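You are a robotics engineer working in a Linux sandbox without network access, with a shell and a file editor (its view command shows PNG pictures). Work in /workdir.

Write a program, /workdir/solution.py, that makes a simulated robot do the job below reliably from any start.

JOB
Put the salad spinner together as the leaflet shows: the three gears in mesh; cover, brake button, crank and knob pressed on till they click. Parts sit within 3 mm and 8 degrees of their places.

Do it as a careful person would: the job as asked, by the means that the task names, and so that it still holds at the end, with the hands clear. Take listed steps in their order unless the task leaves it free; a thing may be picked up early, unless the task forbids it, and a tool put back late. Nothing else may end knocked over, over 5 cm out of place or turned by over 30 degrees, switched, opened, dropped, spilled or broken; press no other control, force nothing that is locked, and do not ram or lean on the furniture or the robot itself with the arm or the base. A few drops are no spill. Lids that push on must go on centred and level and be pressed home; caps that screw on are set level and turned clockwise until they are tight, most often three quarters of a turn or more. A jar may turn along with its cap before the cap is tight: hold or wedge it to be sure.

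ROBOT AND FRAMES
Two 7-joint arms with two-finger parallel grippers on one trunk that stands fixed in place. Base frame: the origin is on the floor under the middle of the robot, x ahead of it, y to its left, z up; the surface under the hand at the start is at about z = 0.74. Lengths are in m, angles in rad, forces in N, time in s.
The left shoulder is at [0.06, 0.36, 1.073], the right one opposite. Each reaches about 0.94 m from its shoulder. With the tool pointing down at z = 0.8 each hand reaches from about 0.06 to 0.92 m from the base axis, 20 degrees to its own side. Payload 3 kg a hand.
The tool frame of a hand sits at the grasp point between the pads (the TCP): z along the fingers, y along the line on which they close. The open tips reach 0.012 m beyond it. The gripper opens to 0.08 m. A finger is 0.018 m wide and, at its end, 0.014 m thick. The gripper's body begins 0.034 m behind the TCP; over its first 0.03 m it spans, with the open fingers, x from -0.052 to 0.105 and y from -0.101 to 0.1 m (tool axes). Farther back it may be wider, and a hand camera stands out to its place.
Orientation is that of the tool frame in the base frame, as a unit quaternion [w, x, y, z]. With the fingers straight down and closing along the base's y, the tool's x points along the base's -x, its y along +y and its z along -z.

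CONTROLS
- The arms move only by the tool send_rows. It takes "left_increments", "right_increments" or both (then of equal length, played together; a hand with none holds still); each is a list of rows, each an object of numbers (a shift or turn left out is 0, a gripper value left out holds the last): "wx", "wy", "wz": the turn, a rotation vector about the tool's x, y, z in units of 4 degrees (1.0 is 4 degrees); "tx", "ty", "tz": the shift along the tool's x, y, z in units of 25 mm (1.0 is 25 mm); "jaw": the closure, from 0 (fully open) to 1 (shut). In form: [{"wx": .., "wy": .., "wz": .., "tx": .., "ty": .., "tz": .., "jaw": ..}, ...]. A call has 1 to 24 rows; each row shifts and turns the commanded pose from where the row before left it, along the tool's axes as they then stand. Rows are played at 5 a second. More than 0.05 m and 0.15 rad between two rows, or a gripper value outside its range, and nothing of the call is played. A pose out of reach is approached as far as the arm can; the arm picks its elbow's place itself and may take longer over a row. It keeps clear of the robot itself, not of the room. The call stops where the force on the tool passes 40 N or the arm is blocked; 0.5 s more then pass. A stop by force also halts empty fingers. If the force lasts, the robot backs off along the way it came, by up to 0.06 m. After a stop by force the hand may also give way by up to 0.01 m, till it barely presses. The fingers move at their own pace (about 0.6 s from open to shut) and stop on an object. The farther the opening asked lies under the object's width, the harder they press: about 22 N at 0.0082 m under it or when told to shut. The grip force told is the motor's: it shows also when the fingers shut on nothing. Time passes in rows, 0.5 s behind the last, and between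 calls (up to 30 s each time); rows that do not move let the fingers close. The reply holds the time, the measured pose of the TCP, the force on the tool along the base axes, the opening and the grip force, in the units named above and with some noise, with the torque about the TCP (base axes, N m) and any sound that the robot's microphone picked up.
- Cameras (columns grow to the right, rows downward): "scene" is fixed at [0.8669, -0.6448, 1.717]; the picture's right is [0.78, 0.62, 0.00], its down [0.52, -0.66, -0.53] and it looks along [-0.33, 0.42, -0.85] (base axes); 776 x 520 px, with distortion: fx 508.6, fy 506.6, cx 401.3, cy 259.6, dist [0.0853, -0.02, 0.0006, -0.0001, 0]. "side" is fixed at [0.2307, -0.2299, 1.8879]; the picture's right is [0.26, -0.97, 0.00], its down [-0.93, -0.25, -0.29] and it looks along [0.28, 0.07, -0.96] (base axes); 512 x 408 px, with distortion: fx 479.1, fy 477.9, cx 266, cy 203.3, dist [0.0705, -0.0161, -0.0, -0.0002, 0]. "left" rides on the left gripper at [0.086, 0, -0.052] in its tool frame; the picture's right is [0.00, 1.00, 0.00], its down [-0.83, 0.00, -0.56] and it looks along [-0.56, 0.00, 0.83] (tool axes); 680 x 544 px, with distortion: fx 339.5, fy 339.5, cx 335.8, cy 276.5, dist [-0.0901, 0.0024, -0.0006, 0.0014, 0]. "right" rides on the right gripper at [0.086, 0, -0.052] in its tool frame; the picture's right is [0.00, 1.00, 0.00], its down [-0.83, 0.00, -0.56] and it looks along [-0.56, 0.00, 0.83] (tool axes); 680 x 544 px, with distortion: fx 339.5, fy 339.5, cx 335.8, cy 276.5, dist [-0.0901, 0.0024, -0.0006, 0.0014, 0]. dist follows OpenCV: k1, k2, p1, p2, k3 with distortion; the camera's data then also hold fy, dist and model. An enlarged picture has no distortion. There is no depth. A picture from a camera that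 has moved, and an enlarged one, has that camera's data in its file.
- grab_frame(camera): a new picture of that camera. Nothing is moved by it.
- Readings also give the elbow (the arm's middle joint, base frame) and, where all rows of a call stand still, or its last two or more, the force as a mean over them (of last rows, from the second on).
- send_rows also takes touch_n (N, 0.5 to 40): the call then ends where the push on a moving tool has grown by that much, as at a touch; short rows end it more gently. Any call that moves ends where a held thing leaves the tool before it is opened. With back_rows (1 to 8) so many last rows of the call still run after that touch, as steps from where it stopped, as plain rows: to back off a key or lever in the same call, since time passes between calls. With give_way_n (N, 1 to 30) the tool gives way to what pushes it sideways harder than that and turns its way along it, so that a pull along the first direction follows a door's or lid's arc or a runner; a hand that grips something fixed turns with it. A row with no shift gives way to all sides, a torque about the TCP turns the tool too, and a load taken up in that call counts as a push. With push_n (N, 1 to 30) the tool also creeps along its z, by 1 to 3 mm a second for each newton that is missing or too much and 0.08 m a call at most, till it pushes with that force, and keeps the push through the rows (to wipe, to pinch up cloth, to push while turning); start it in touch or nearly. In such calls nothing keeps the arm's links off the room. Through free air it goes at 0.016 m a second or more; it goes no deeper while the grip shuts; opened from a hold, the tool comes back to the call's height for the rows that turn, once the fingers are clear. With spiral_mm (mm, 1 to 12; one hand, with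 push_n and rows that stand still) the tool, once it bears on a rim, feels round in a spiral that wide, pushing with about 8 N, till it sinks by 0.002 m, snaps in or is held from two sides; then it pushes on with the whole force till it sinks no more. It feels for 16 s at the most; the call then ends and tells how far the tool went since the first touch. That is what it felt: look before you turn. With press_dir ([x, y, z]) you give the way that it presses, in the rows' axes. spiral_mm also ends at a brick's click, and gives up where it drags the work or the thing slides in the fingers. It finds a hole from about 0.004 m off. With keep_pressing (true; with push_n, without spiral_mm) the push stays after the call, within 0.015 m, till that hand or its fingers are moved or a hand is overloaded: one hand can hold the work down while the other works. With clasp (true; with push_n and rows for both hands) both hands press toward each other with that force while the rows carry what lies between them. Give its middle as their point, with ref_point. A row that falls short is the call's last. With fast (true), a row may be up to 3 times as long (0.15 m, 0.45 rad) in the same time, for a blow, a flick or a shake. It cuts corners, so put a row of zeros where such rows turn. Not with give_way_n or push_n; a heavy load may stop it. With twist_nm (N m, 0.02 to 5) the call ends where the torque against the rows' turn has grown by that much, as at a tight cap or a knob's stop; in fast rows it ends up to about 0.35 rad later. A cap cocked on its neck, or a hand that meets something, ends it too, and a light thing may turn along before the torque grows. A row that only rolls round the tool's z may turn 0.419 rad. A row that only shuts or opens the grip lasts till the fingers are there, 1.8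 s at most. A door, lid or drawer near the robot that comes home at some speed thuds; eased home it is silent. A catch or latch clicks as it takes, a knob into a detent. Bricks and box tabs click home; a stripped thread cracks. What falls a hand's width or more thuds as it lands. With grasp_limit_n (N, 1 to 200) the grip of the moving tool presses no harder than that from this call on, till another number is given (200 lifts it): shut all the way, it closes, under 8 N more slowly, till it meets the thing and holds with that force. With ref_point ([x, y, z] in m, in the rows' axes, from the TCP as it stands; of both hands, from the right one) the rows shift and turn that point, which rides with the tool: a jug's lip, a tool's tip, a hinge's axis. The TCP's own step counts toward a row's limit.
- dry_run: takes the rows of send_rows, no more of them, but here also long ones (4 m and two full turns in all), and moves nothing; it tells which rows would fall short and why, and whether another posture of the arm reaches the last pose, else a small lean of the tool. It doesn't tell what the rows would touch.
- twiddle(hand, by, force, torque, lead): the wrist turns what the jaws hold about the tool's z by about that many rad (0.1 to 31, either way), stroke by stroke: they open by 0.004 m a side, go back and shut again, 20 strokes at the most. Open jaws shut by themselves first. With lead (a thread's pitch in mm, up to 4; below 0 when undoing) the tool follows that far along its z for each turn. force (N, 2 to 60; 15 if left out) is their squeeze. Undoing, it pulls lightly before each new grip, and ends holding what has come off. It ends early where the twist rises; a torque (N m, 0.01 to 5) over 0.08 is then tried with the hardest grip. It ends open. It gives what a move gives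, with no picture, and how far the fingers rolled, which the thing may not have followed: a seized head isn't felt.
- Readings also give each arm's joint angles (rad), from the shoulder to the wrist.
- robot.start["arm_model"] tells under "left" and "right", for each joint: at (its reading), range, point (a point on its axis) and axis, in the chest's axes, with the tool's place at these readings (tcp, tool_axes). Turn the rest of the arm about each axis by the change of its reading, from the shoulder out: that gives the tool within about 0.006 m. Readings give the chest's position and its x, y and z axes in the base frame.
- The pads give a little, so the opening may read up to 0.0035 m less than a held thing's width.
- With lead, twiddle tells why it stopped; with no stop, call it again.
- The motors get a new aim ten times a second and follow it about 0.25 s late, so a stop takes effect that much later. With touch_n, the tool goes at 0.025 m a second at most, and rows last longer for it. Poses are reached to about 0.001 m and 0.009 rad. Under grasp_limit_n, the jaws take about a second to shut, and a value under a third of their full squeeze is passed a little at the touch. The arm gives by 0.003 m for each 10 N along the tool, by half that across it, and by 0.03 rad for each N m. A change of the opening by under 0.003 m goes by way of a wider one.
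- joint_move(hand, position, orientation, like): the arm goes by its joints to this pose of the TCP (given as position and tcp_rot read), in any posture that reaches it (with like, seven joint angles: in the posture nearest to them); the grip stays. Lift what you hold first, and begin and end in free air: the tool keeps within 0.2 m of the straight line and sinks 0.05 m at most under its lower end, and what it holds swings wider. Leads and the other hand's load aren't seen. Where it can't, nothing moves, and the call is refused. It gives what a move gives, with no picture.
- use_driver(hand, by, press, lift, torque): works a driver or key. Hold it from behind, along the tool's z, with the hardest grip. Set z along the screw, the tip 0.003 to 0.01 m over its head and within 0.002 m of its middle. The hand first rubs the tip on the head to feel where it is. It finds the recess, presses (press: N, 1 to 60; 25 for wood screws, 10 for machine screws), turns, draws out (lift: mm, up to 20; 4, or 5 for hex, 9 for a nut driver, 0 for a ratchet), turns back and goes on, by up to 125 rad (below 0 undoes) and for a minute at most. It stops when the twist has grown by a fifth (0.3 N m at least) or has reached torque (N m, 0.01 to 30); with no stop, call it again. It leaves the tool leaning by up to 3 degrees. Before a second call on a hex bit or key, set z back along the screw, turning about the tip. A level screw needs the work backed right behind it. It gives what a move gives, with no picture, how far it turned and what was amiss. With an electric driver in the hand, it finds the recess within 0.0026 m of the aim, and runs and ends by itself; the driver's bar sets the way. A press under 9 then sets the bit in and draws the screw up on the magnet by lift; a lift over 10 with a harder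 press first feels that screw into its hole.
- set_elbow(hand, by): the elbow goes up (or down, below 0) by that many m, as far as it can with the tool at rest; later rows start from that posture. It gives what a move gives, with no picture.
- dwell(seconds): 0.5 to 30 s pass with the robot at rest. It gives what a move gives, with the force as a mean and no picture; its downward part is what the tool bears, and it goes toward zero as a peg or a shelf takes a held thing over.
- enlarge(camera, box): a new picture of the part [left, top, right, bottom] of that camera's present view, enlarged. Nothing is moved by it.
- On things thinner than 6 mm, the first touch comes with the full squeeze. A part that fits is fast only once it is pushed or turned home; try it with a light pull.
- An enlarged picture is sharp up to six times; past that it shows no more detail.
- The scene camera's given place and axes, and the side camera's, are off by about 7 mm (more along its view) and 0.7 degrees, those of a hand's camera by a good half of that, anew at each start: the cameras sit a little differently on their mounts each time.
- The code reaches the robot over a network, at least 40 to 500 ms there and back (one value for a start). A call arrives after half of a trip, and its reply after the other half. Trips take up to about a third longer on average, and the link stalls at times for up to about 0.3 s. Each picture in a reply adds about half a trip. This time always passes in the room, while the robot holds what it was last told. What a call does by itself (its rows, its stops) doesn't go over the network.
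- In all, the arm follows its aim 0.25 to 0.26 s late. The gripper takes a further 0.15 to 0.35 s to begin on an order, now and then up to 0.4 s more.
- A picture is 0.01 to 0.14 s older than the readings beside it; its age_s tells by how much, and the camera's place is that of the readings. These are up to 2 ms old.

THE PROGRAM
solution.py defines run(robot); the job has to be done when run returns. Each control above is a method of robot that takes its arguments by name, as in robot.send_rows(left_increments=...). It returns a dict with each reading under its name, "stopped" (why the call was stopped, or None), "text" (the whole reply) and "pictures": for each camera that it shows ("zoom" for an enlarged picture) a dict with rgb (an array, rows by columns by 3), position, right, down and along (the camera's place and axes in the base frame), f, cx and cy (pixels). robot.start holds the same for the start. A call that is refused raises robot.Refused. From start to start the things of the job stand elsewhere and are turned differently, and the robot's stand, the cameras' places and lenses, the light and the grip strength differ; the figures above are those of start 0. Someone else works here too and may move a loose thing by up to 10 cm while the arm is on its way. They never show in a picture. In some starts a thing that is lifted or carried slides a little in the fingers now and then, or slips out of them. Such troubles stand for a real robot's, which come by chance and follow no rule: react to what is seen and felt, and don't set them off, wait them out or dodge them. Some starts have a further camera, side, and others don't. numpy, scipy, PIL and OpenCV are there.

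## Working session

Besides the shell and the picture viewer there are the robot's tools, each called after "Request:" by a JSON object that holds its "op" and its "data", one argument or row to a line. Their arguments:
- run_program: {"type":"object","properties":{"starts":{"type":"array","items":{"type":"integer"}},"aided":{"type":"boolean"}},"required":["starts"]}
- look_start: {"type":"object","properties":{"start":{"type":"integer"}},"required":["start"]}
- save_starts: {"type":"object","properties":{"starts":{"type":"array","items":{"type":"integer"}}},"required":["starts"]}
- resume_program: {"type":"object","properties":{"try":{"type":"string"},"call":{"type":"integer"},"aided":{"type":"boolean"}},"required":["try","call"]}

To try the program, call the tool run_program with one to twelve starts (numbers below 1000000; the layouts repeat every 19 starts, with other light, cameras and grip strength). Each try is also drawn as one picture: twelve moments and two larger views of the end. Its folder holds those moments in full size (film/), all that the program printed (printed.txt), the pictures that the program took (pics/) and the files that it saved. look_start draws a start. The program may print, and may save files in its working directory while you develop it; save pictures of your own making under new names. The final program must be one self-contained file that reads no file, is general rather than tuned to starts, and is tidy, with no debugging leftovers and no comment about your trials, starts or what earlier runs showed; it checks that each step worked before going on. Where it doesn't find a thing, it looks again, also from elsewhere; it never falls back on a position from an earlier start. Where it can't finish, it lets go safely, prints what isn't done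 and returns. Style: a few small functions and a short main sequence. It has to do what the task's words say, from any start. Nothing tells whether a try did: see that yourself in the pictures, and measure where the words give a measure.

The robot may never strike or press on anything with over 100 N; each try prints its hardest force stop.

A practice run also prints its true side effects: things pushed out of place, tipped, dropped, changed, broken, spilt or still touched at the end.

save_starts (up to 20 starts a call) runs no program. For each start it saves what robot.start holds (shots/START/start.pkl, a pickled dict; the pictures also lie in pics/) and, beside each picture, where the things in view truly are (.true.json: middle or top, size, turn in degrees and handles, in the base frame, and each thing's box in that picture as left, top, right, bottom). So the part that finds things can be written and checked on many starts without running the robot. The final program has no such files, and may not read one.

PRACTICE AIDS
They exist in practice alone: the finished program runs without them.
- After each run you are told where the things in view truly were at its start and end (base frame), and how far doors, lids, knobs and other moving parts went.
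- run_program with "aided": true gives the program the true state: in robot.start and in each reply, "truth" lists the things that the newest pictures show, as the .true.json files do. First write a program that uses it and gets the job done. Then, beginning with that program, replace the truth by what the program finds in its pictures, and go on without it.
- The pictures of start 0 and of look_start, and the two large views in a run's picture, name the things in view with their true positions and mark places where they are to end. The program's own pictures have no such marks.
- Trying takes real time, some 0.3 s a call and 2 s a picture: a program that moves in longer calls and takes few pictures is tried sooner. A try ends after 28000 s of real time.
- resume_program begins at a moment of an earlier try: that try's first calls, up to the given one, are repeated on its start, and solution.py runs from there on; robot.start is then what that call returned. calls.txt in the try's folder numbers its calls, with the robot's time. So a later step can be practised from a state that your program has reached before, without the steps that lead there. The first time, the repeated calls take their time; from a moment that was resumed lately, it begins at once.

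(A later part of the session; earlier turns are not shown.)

View /workdir/v/sc0.png

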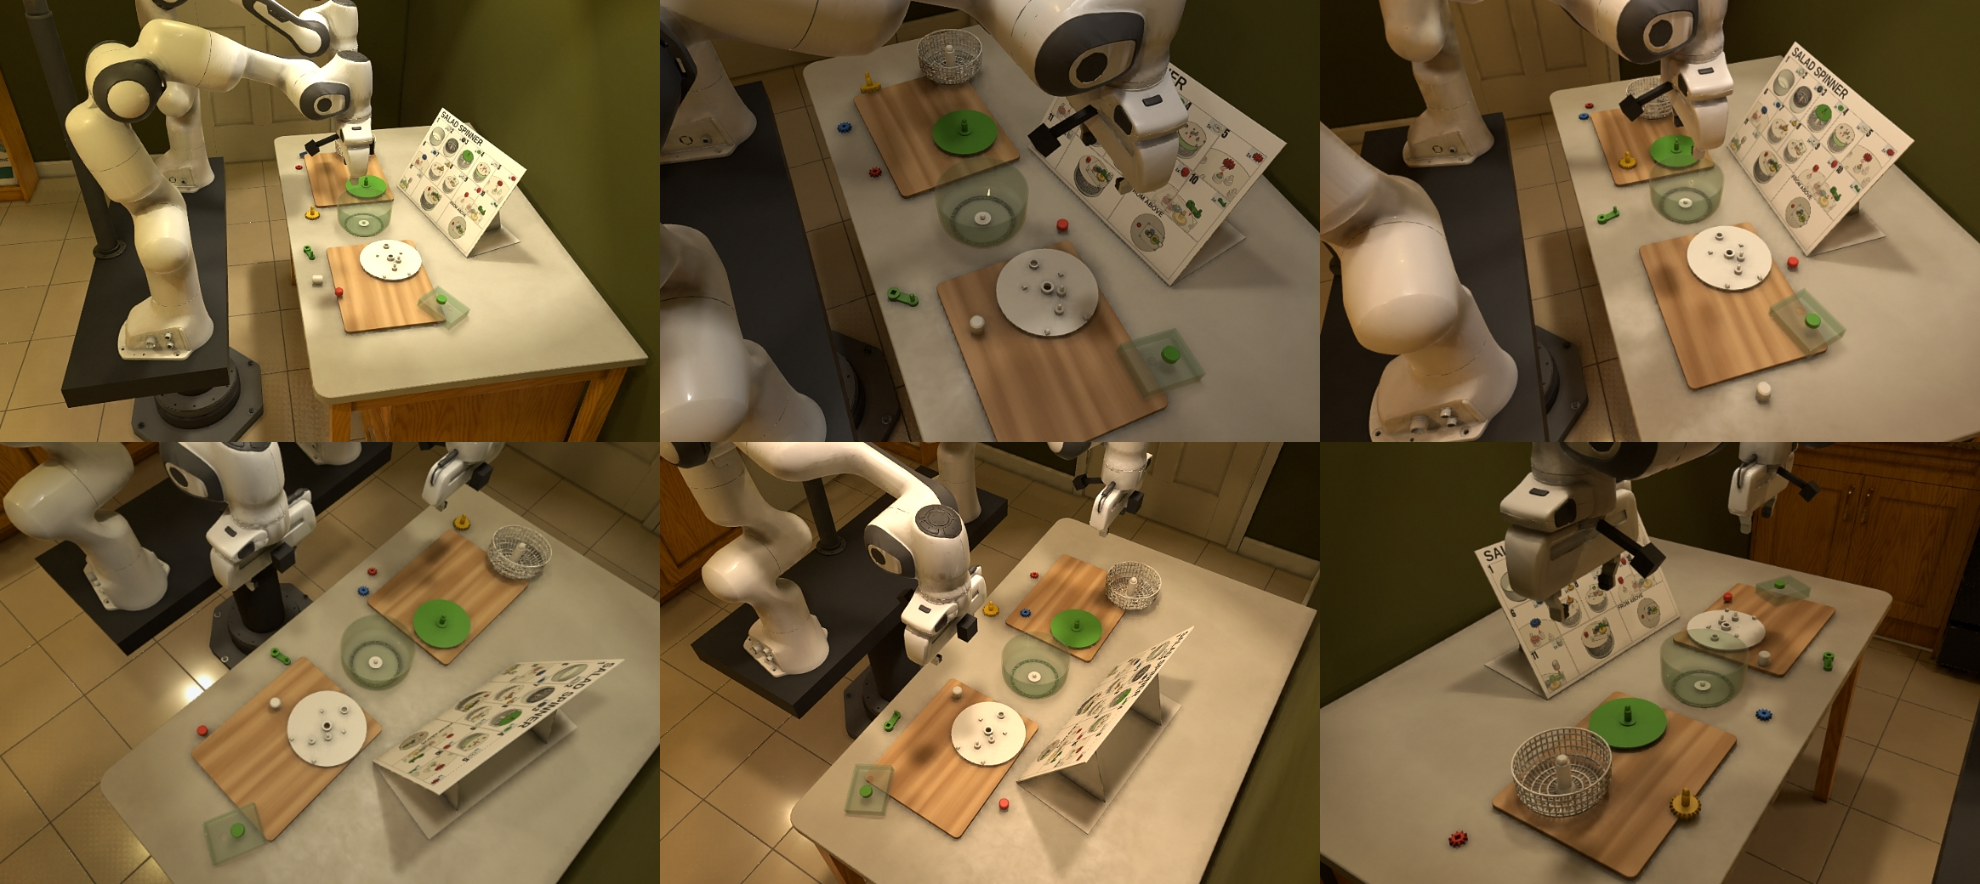

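View /workdir/v/sc1.png

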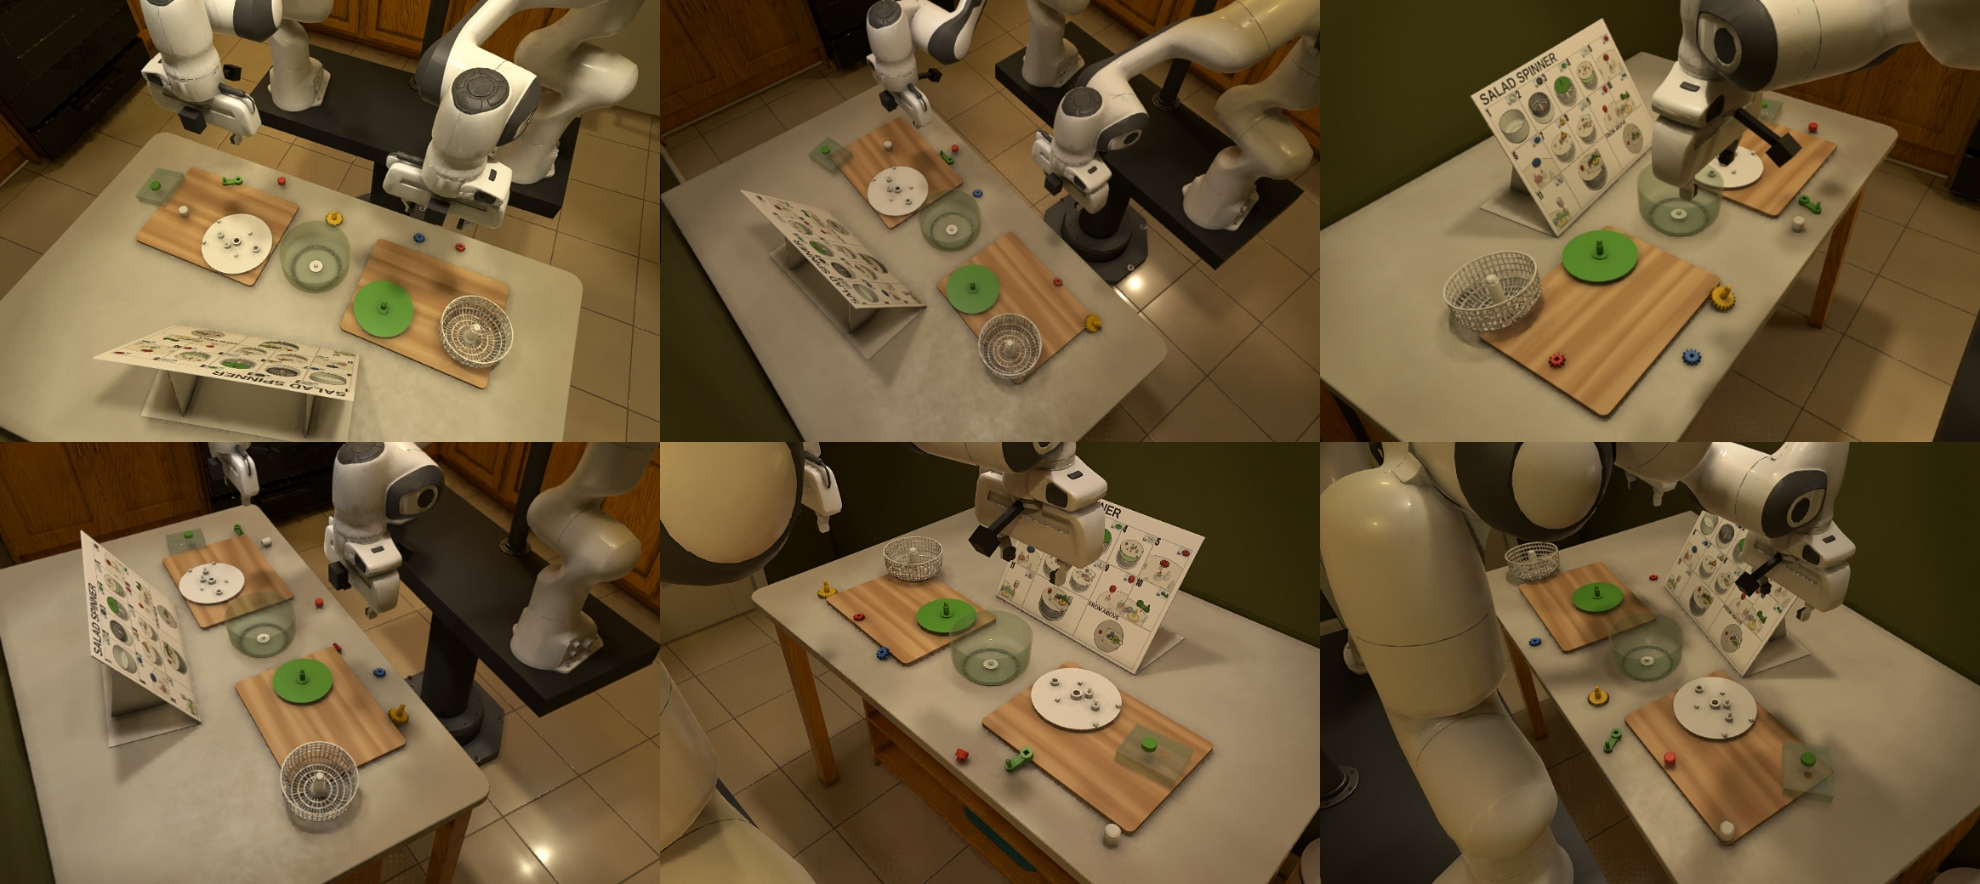

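View /workdir/v/sc2.png

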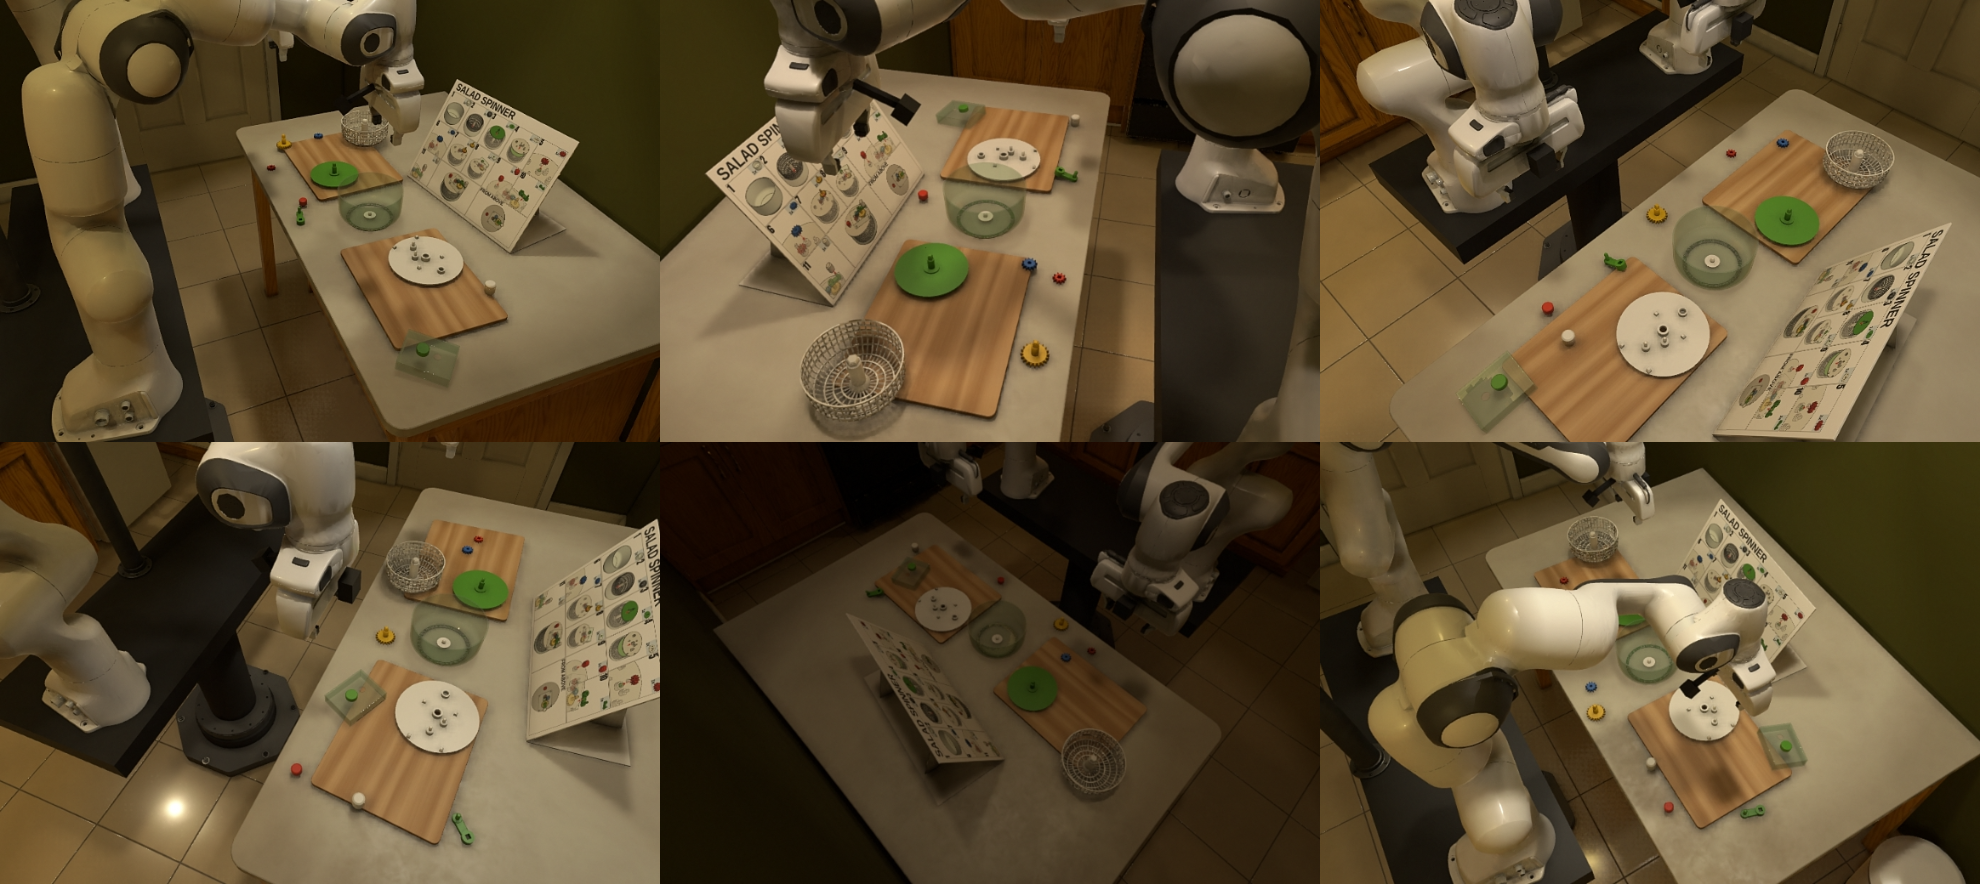

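```bash
cd /workdir; cat > lib0.py <<'E'
import numpy as np, cv2, pickle, time
from scipy.spatial.transform import Rotation as Rot

def qrot(q): return Rot.from_quat([q[1],q[2],q[3],q[0]]).as_matrix()
def rquat(R):
    x,y,z,w=Rot.from_matrix(R).as_quat(); return [float(w),float(x),float(y),float(z)]
def rz(a): return Rot.from_rotvec([0,0,a]).as_matrix()
def ry(a): return Rot.from_rotvec([0,a,0]).as_matrix()
def rx(a): return Rot.from_rotvec([a,0,0]).as_matrix()
DOWN=np.diag([-1.,1,-1])
class Arm:
    def __init__(s,robot,side):
        s.robot=robot; s.side=side; s.take(robot.start)
    def take(s,r):
        s.r=r
        s.p=np.array(r[s.side+'_position']); s.R=qrot(r[s.side+'_tcp_rot'])
        return r
    def rows(s,p0,R0,p1,R1,step=0.045,turn=0.14,jaw=None):
        rv=Rot.from_matrix(R0.T@R1).as_rotvec()
        n=max(1,int(np.ceil(max(np.linalg.norm(p1-p0)/step,np.linalg.norm(rv)/turn))))
        out=[];R=R0
        for i in range(n):
            t=R.T@(p1-p0)/n/0.025; w=rv/n/np.radians(4)
            row=dict(zip(('tx','ty','tz','wx','wy','wz'),map(float,[*t,*w])))
            if jaw is not None: row['jaw']=jaw
            out.append(row); R=R@Rot.from_rotvec(rv/n).as_matrix()
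        return out
    def send(s,rows,**k):
        for i in range(0,len(rows),24):
            r=s.take(s.robot.send_rows(**{s.side+'_increments':rows[i:i+24]},**k))
            if r['stopped']: break
        return r
    def go(s,p,R=None,step=0.045,jaw=None,**k):
        R=s.R if R is None else R
        r=s.send(s.rows(s.p,s.R,np.array(p,float),R,step=step,jaw=jaw),**k)
        print('go',s.side,np.round(p,4),'err',np.round((s.p-p)*1000,1),np.round(np.degrees(Rot.from_matrix(s.R@R.T).as_rotvec()),2),r['stopped'],'t',r['clock'])
        return r
E
cat lib0.py > solution.py; cat >> solution.py <<'E'
def run(robot):
    print(robot.start['truth'])
    T={t['name']:t for t in robot.start['truth']}
    L=Arm(robot,'left'); R=Arm(robot,'right')
    r=L.go([0.45,0.42,1.08],DOWN)
    print(r['text'], r.keys(), r['pictures'].keys())
    c=np.array(T['spinner leaflet']['centre'])
    # camera looks along a
    Rt=ry(np.radians(-15))@DOWN
    a=Rt@np.array([-.56,0,.83])
    cam=c+[0,0,-0.07]-a*0.36
    r=R.go(cam-Rt@np.array([.086,0,-.052]),Rt)
    r=robot.grab_frame(camera='right'); print(r['text'],r['pictures'].keys())
    for box in ([120,120,340,296],[340,120,560,296],[120,250,340,426],[340,250,560,426]):
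        r=robot.enlarge(camera='right',box=box)
        print(r['text'],{k:(v.shape if k=='rgb' else v) for k,v in r['pictures']['zoom'].items()})
E
```

```text
(no output)
```

Request:
{"op": "run_program", "data": {
  "starts": [3],
  "aided": true
}}

```text
start 3: the program ran to its end; ended at 5 s after 7 calls; force stops 0; side effects: none; picture: runs/002_start3/film.png
truly, at the start (base frame, m): spinner bowl middle [0.546, -0.044, 0.784], turned -89.0 degrees; spinner basket middle [0.584, 0.362, 0.786], turned -132.0 degrees; drive disc middle [0.584, 0.141, 0.775], turned -90.0 degrees; spinner lid middle [0.575, -0.237, 0.768], turned -90.0 degrees; small gear middle [0.412, 0.449, 0.744], turned -47.0 degrees; idler gear middle [0.385, 0.397, 0.745], turned 89.0 degrees; large gear middle [0.451, 0.133, 0.772], turned -144.0 degrees; gear cover middle [0.645, -0.428, 0.771], turned 104.0 degrees; brake button middle [0.696, -0.287, 0.751], turned -25.0 degrees; spinner crank middle [0.363, -0.033, 0.753], turned 19.0 degrees; spinner knob middle [0.518, -0.522, 0.754], turned -57.0 degrees; prep board middle [0.534, 0.231, 0.746], turned -90.0 degrees; prep board middle [0.533, -0.316, 0.746], turned -90.0 degrees; spinner leaflet middle [0.828, -0.062, 0.873], turned -89.0 degrees
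truly, at the end (base frame, m): spinner bowl middle [0.546, -0.044, 0.784], turned -89.0 degrees; spinner basket middle [0.584, 0.362, 0.786], turned -132.0 degrees; drive disc middle [0.584, 0.141, 0.775], turned -90.0 degrees; spinner lid middle [0.575, -0.237, 0.768], turned -90.0 degrees; small gear middle [0.412, 0.449, 0.744], turned -47.0 degrees; idler gear middle [0.385, 0.397, 0.745], turned 89.0 degrees; large gear middle [0.451, 0.133, 0.772], turned -144.0 degrees; gear cover middle [0.645, -0.428, 0.771], turned 104.0 degrees; brake button middle [0.696, -0.287, 0.751], turned -25.0 degrees; spinner crank middle [0.363, -0.033, 0.753], turned 19.0 degrees; spinner knob middle [0.518, -0.522, 0.754], turned -57.0 degrees; spinner leaflet middle [0.828, -0.062, 0.873], turned -89.0 degrees; prep board middle [0.533, -0.316, 0.746], turned -90.0 degrees; prep board middle [0.534, 0.231, 0.746], turned -90.0 degrees
eft_ft_torque: [0.01, 0.01, 0.03]
left_opening: 0.0802
left_finger_force: 0.1
left_joint angles: [-0.038, -0.478, -0.108, 2.527, -0.052, 1.089, -0.11]
left_elbow: [-0.0135, 0.3665, 1.3919]
right_position: [0.4851, -0.2082, 1.0654]
right_tcp_rot: [0.0, 0.001, 1.0, 0.0]
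right_wrist_force: [0.5, -0.5, -0.3]
right_ft_torque: [-0.01, 0.0, -0.04]
right_opening: 0.0799
right_finger_force: 0.1
right_joint angles: [0.175, -0.286, 0.161, 2.393, 0.052, 1.031, 0.302]
right_elbow: [0.0472, -0.3502, 1.4013]
left joints allow a turn about the tool's z of: [4.363, -3.142]
chest position: [0.0002, 0.0001, 1.073]
chest axes: [[1.0, 0.0001, -0.0002], [-0.0001, 1.0, 0.0], [0.0002, 0.0, 1.0]] dict_keys(['stopped', 'text', 'clock', 'left_position', 'left_tcp_rot', 'left_wrist_force', 'left_ft_torque', 'left_opening', 'left_finger_force', 'left_joint angles', 'left_elbow', 'right_position', 'right_tcp_rot', 'right_wrist_force', 'right_ft_torque', 'right_opening', 'right_finger_force', 'right_joint angles', 'right_elbow', "left joints allow a turn about the tool's z of", 'chest position', 'chest axes', 'truth', 'pictures']) dict_keys([])
go right [ 0.6525 -0.062   1.0115] err [ 0.1 -0.3  0.9] [-0.11  0.3  -0.01] None t 3.7
taken dict_keys(['right'])
2.89 times; it has an f, cx and cy of its own {'position': array([ 0.5551, -0.0626,  1.0405]), 'right': array([-5.e-04,  1.e+00,  5.e-04]), 'down': array([ 0.6555, -0.    ,  0.7552]), 'along': array([ 7.552e-01,  7.000e-04, -6.555e-01]), 'f': 982.5, 'cx': 667.8, 'cy': 484.5, 'age_s': 0.069, 'rgb': (545, 680, 3)}
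2.90 times; it has an f, cx and cy of its own {'position': array([ 0.5551, -0.0627,  1.0407]), 'right': array([-5.e-04,  1.e+00,  8.e-04]), 'down': array([ 6.551e-01, -2.000e-04,  7.556e-01]), 'along': array([ 0.7556,  0.0009, -0.6551]), 'f': 984.2, 'cx': -12.2, 'cy': 484.6, 'age_s': 0.069, 'rgb': (545, 680, 3)}
2.90 times; it has an f, cx and cy of its own {'position': array([ 0.5551, -0.0627,  1.0407]), 'right': array([-5.e-04,  1.e+00,  9.e-04]), 'down': array([ 6.549e-01, -3.000e-04,  7.557e-01]), 'along': array([ 0.7557,  0.001 , -0.6549]), 'f': 983.4, 'cx': 667.8, 'cy': 81.2, 'age_s': 0.088, 'rgb': (545, 680, 3)}
2.90 times; it has an f, cx and cy of its own {'position': array([ 0.5551, -0.0627,  1.0407]), 'right': array([-6.e-04,  1.e+00,  1.e-03]), 'down': array([ 6.549e-01, -3.000e-04,  7.557e-01]), 'along': array([ 0.7557,  0.001 , -0.6549]), 'f': 985.2, 'cx': -12.2, 'cy': 81.1, 'age_s': 0.074, 'rgb': (545, 680, 3)}
```

```bash
cd /workdir; ls -R runs/002_start3 | head -50; cat runs/002_start3/calls.txt; head -c 3500 runs/002_start3/printed.txt | tail -c 1200; python3 -c "
import cv2,numpy as np,glob
f=sorted(glob.glob('runs/002_start3/pics/*zoom*.png')); print(f)
i=[cv2.imread(x) for x in f]
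im=np.vstack([np.hstack(i[:2]),np.hstack(i[2:])])[::-1,::-1]
cv2.imwrite('v/leaf.png',cv2.convertScaleAbs(im,alpha=1.4))
"
```

```text
runs/002_start3:
calls.txt
film
film.png
pics
printed.txt
solution.py

runs/002_start3/film:
00_0s.png
01_0s.png
02_0s.png
03_0s.png
04_0s.png
05_0s.png
06_5s.png
07_5s.png
08_5s.png
09_5s.png
10_5s.png
11_5s.png

runs/002_start3/pics:
000_left.json
000_left.png
000_right.json
000_right.png
000_scene.json
000_scene.png
000_side.json
000_side.png
003_right.json
003_right.png
004_zoom.json
004_zoom.png
005_zoom.json
005_zoom.png
006_zoom.json
006_zoom.png
007_zoom.json
007_zoom.png
1 1.8 s send_rows
2 3.7 s send_rows
3 3.8 s grab_frame
4 4.0 s enlarge
5 4.2 s enlarge
6 4.5 s enlarge
7 4.7 s enlarge
t_joint angles: [-0.038, -0.478, -0.108, 2.527, -0.052, 1.089, -0.11]
left_elbow: [-0.0135, 0.3665, 1.3919]
right_position: [0.4851, -0.2082, 1.0654]
right_tcp_rot: [0.0, 0.001, 1.0, 0.0]
right_wrist_force: [0.5, -0.5, -0.3]
right_ft_torque: [-0.01, 0.0, -0.04]
right_opening: 0.0799
right_finger_force: 0.1
right_joint angles: [0.175, -0.286, 0.161, 2.393, 0.052, 1.031, 0.302]
right_elbow: [0.0472, -0.3502, 1.4013]
left joints allow a turn about the tool's z of: [4.363, -3.142]
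chest position: [0.0002, 0.0001, 1.073]
chest axes: [[1.0, 0.0001, -0.0002], [-0.0001, 1.0, 0.0], [0.0002, 0.0, 1.0]] dict_keys(['stopped', 'text', 'clock', 'left_position', 'left_tcp_rot', 'left_wrist_force', 'left_ft_torque', 'left_opening', 'left_finger_force', 'left_joint angles', 'left_elbow', 'right_position', 'right_tcp_rot', 'right_wrist_force', 'right_ft_torque', 'right_opening', 'right_finger_force', 'right_joint angles', 'right_elbow', "left joints allow a turn about the tool's z of", 'chest position', 'chest axes', 'truth', 'pictures']) dict_keys([])
go right [ 0.6525 -0.062   1.0115] err [ 0.1 -0.3  0.9] [-0.11  0.3  -0.01] None t 3.7
taken dict_keys(['right'])
2.89 times; it has an f, cx and cy ['runs/002_start3/pics/004_zoom.png', 'runs/002_start3/pics/005_zoom.png', 'runs/002_start3/pics/006_zoom.png', 'runs/002_start3/pics/007_zoom.png']
```

View /workdir/v/leaf.png

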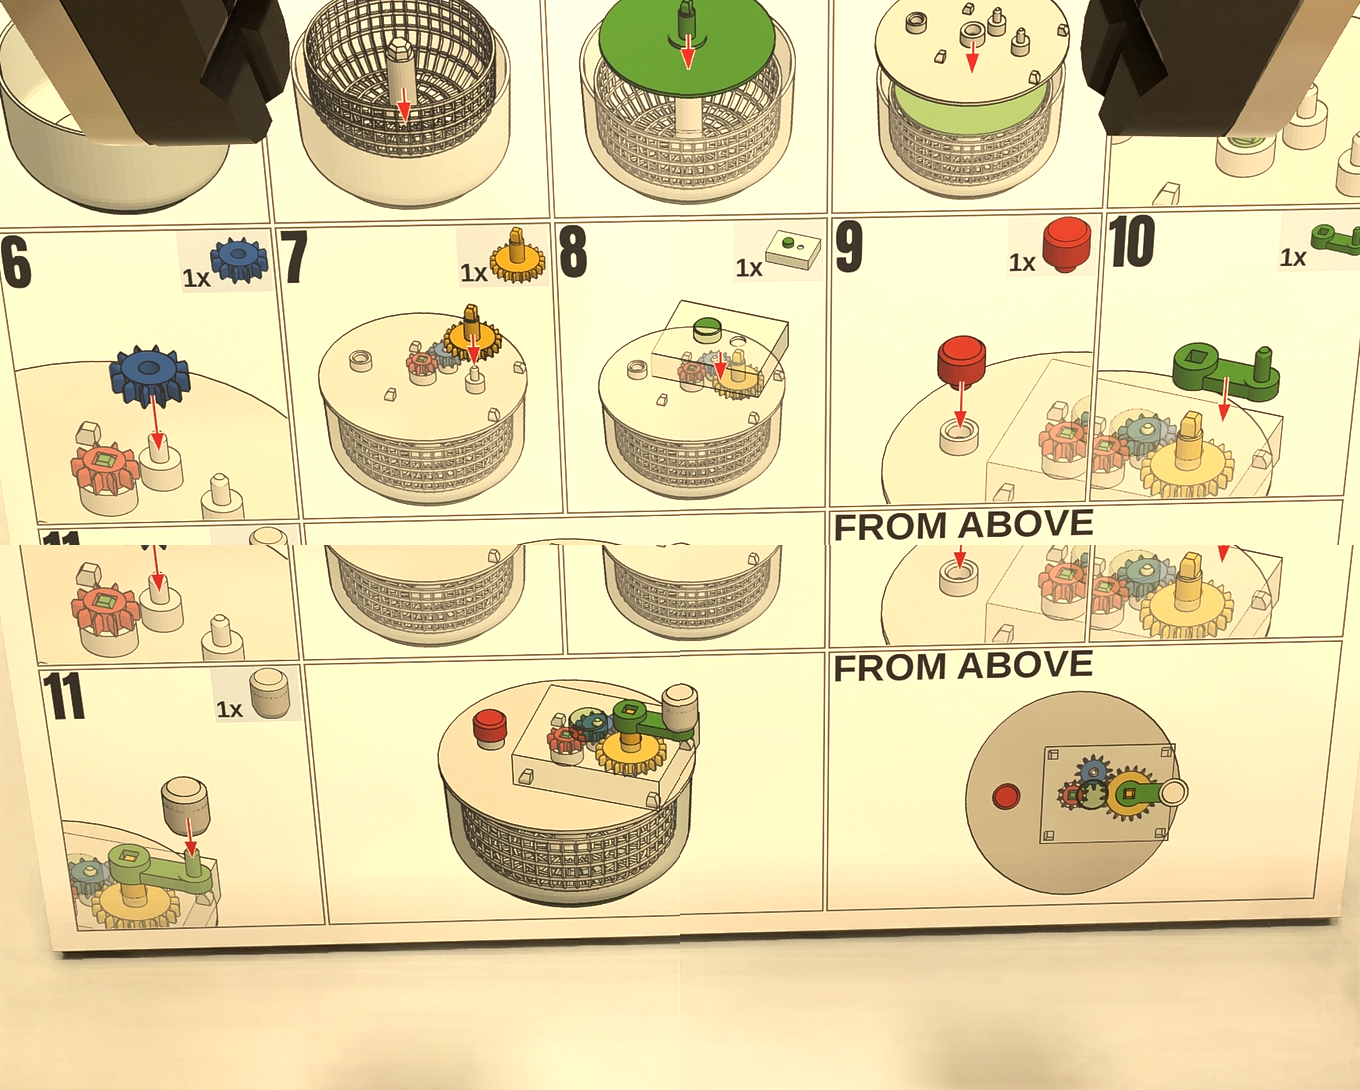

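```bash
cd /workdir; cat >> lib0.py <<'E'
CAMP=np.array([.086,0,-.052]); CAMA=np.array([-.56,0,.83])/np.hypot(.56,.83)
def proj(pic,P):
    d=np.asarray(P,float)-pic['position']
    x=d@pic['right']/(d@pic['along']); y=d@pic['down']/(d@pic['along'])
    if 'dist' in pic:
        k1,k2,p1,p2,k3=pic['dist']; r2=x*x+y*y; g=1+k1*r2+k2*r2**2+k3*r2**3
        x,y=x*g+2*p1*x*y+p2*(r2+2*x*x),y*g+p1*(r2+2*y*y)+2*p2*x*y
    return np.stack([pic['cx']+pic['f']*x,pic['cy']+pic.get('fy',pic['f'])*y],-1)
def zoom(robot,arm,P,rad,name=None):
    pic=robot.grab_frame(camera=arm.side)['pictures'][arm.side]
    u,v=proj(pic,P); h=rad*pic['f']/((P-pic['position'])@pic['along'])
    h=max(h,45)
    z=robot.enlarge(camera=arm.side,box=[int(max(0,u-h*1.25)),int(max(0,v-h)),int(min(680,u+h*1.25)),int(min(544,v+h))])['pictures']['zoom']
    if name: pickle.dump(z,open(name+'.pkl','wb'))
    return z
E
cat lib0.py > solution.py; cat >> solution.py <<'E'
def run(robot):
    T={t['name']:t for t in robot.start['truth']}
    L=Arm(robot,'left'); R=Arm(robot,'right')
    r=L.go([0.45,0.42,1.08],DOWN)
    c=np.array(T['spinner leaflet']['centre'])
    Rt=ry(np.radians(-25))@DOWN
    a=Rt@CAMA
    cam=c+[0.02,0,0.03]-a*0.33
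    r=R.go(cam-Rt@CAMP,Rt)
    for i,y in enumerate((0.08,0,-0.08,-0.16)):
        zoom(robot,R,c+[0.025,y,0.05],0.055,f'leaf{i}')
    zoom(robot,R,c+[-0.07,-0.115,-0.09],0.045,'leaf4')
    zoom(robot,R,c+[-0.07,0.02,-0.09],0.045,'leaf5')
    R.go([0.5,-0.3,1.05],DOWN)
    for arm,names in ((L,['spinner basket','drive disc','small gear','idler gear','large gear','spinner bowl']),(R,['spinner lid','gear cover','brake button','spinner crank','spinner knob'])):
        for n in names:
            t=T[n]; c=np.array(t['centre']); rad=max(t['size'])*0.62
            top=t['foot_top_z'][1]
            # top view and oblique view
            for k,(tilt,yaw) in enumerate(((34,0),(-10,0))):
                Rt=rz(yaw)@ry(np.radians(tilt))@DOWN
                a=Rt@CAMA
                d=0.26 if k==0 else 0.3
                p=c-a*d-Rt@CAMP
                r=arm.go(p,Rt)
                zoom(robot,arm,c,rad,n.replace(' ','_')+str(k))
        arm.go([0.45,0.42 if arm is L else -0.42,1.08],DOWN)
E
```

```text
(no output)
```

Request:
{"op": "run_program", "data": {
  "starts": [3],
  "aided": true
}}

```text
start 3: the program ran to its end; ended at 72 s after 83 calls; force stops 0; side effects: none; picture: runs/003_start3/film.png
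truly, at the start (base frame, m): spinner bowl middle [0.546, -0.044, 0.784], turned -89.0 degrees; spinner basket middle [0.584, 0.362, 0.786], turned -132.0 degrees; drive disc middle [0.584, 0.141, 0.775], turned -90.0 degrees; spinner lid middle [0.575, -0.237, 0.768], turned -90.0 degrees; small gear middle [0.412, 0.449, 0.744], turned -47.0 degrees; idler gear middle [0.385, 0.397, 0.745], turned 89.0 degrees; large gear middle [0.451, 0.133, 0.772], turned -144.0 degrees; gear cover middle [0.645, -0.428, 0.771], turned 104.0 degrees; brake button middle [0.696, -0.287, 0.751], turned -25.0 degrees; spinner crank middle [0.363, -0.033, 0.753], turned 19.0 degrees; spinner knob middle [0.518, -0.522, 0.754], turned -57.0 degrees; prep board middle [0.534, 0.231, 0.746], turned -90.0 degrees; prep board middle [0.533, -0.316, 0.746], turned -90.0 degrees; spinner leaflet middle [0.828, -0.062, 0.873], turned -89.0 degrees
truly, at the end (base frame, m): spinner bowl middle [0.546, -0.044, 0.784], turned -89.0 degrees; spinner basket middle [0.584, 0.362, 0.786], turned -132.0 degrees; drive disc middle [0.584, 0.141, 0.775], turned -90.0 degrees; spinner lid middle [0.575, -0.237, 0.768], turned -90.0 degrees; small gear middle [0.412, 0.449, 0.744], turned -47.0 degrees; idler gear middle [0.385, 0.397, 0.745], turned 89.0 degrees; large gear middle [0.451, 0.133, 0.772], turned -144.0 degrees; gear cover middle [0.645, -0.428, 0.771], turned 104.0 degrees; brake button middle [0.696, -0.287, 0.751], turned -25.0 degrees; spinner crank middle [0.363, -0.033, 0.753], turned 19.0 degrees; spinner knob middle [0.518, -0.522, 0.754], turned -57.0 degrees; prep board middle [0.533, -0.316, 0.746], turned -90.0 degrees; prep board middle [0.534, 0.231, 0.746], turned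 -90.0 degrees
go left [0.45 0.42 1.08] err [1.2 0.6 0.3] [-0.11 -0.23 -0.11] None t 1.8
go right [ 0.665  -0.062   1.0621] err [ 0.7 -1.4  0.5] [-0.14  0.18  0.09] None t 4.4
go right [ 0.5  -0.3   1.05] err [-1.4  2.6 -2.3] [ 0.23 -0.23  0.11] None t 9.9
go left [0.6262 0.362  0.9548] err [-1.1 -3.1 -2.2] [ 0.11  0.19 -0.03] None t 11.6
go left [0.4693 0.362  0.9655] err [-0.8  2.4  0.5] [-0.13  0.02  0.22] None t 13.9
go left [0.6262 0.141  0.9438] err [-2.2  1.8  2.5] [ 0.19 -0.28 -0.18] None t 16.4
go left [0.4693 0.141  0.9545] err [ 1.2 -0.6 -2.8] [-0.25  0.13  0.21] None t 18.6
go left [0.4542 0.449  0.9128] err [ 2.4 -0.9  2.9] [0.03 0.19 0.11] None t 21.2
go left [0.2973 0.449  0.9235] err [25.7 -0.1 -0.2] [ 0.26  7.02 -0.32] None t 24.0
go left [0.4272 0.397  0.9138] err [ 1.2  0.9 -1.1] [-0.08  0.44  0.14] None t 26.1
go left [0.2703 0.397  0.9245] err [45.1 -0.5 -3.5] [-0.02 12.18  0.23] None t 28.3
go left [0.4932 0.133  0.9408] err [-0.5 -1.3 -0.5] [-0.03  0.55 -0.11] None t 31.0
go left [0.3363 0.133  0.9515] err [-0.7  1.2 -1.1] [-0.12 -0.55  0.1 ] None t 33.2
go left [ 0.5882 -0.044   0.9528] err [-1.6 -1.1  0.5] [-0.03  0.08 -0.11] None t 37.1
go left [ 0.4313 -0.044   0.9635] err [-0.1  0.7 -2. ] [ 0.25 -0.1  -0.21] None t 39.5
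go left [0.45 0.42 1.08] err [-0.6 -0.4  0.6] [-0.46 -0.23 -0.11] None t 42.8
go right [ 0.6172 -0.237   0.9368] err [-0.7 -1.5  1. ] [-0.03  0.08 -0.11] None t 45.1
go right [ 0.4603 -0.237   0.9475] err [-0.2  1.7  0.9] [-0.11  0.02 -0.01] None t 48.1
go right [ 0.6872 -0.428   0.9398] err [-0.5  0.2 -1. ] [ 0.33 -0.06 -0.1 ] None t 50.8
go right [ 0.5303 -0.428   0.9505] err [ 1.4 -0.1 -0.3] [-0.33 -0.21 -0.14] None t 53.4
go right [ 0.7382 -0.287   0.9198] err [-5.  -1.5  0.6] [ 0.   -1.01  0.  ] None t 56.2
go right [ 0.5813 -0.287   0.9305] err [-0.4 -1.4  0.5] [ 0.23 -0.1   0.02] None t 59.0
go right [ 0.4052 -0.033   0.9218] err [-0.9 -2.4  1.3] [-0.55 -0.03  0.17] None t 61.5
go right [ 0.2483 -0.033   0.9325] err [ 0.   0.1 -0.9] [ 0.58 -0.1  -0.06] None t 63.7
go right [ 0.5602 -0.522   0.9228] err [-0.3 -0.7  0.1] [-0.11  0.3   0.03] None t 67.5
go right [ 0.4033 -0.522   0.9335] err [-0.2  2.  -0.4] [-0.13 -0.33  0.22] None t 69.8
go right [ 0.45 -0.42  1.08] err [ 1.2 -0.2 -0.1] [-0.11  0.23  0.  ] None t 71.9
```

```bash
cd /workdir; ls runs/003_start3; cat > mont.py <<'E'
import cv2,numpy as np,pickle,sys
def load(f):
    if f.endswith('.pkl'): return pickle.load(open(f,'rb'))['rgb'][...,::-1]
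    return cv2.imread(f)
def mont(files,out,cols=3,w=660,gain=None,flip=False):
    ims=[]
    for f in files:
        i=load(f) if isinstance(f,str) else f
        if flip: i=i[::-1,::-1]
        i=cv2.resize(i,(w,int(w*0.8)),interpolation=cv2.INTER_AREA)
        g=gain or 235/max(np.percentile(i,99.5),1)
        i=cv2.convertScaleAbs(i,alpha=g)
        if isinstance(f,str): cv2.putText(i,f.split('/')[-1],(4,14),0,0.45,(255,0,255),1)
        ims.append(i)
    while len(ims)%cols: ims.append(ims[0]*0)
    cv2.imwrite(out,np.vstack([np.hstack(ims[i:i+cols]) for i in range(0,len(ims),cols)]))
if __name__=='__main__':
    mont(sys.argv[4:],sys.argv[1],int(sys.argv[2]),int(sys.argv[3]))
E
python3 -c "
from mont import *
d='runs/003_start3/'
mont([d+f'leaf{i}.pkl' for i in range(6)],'v/a.png',flip=True)
mont([d+n+f'{k}.pkl' for k in (0,1) for n in ('spinner_basket','drive_disc','spinner_bowl')],'v/b.png')
mont([d+n+f'{k}.pkl' for k in (0,1) for n in ('small_gear','idler_gear','large_gear')],'v/c.png')
mont([d+n+f'{k}.pkl' for k in (0,1) for n in ('spinner_lid','gear_cover')],'v/d.png',2,800)
mont([d+n+f'{k}.pkl' for k in (0,1) for n in ('brake_button','spinner_crank','spinner_knob')],'v/e.png')
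"
```

```text
brake_button0.pkl
brake_button1.pkl
calls.txt
drive_disc0.pkl
drive_disc1.pkl
film
film.png
gear_cover0.pkl
gear_cover1.pkl
idler_gear0.pkl
idler_gear1.pkl
large_gear0.pkl
large_gear1.pkl
leaf0.pkl
leaf1.pkl
leaf2.pkl
leaf3.pkl
leaf4.pkl
leaf5.pkl
pics
printed.txt
small_gear0.pkl
small_gear1.pkl
solution.py
spinner_basket0.pkl
spinner_basket1.pkl
spinner_bowl0.pkl
spinner_bowl1.pkl
spinner_crank0.pkl
spinner_crank1.pkl
spinner_knob0.pkl
spinner_knob1.pkl
spinner_lid0.pkl
spinner_lid1.pkl
```

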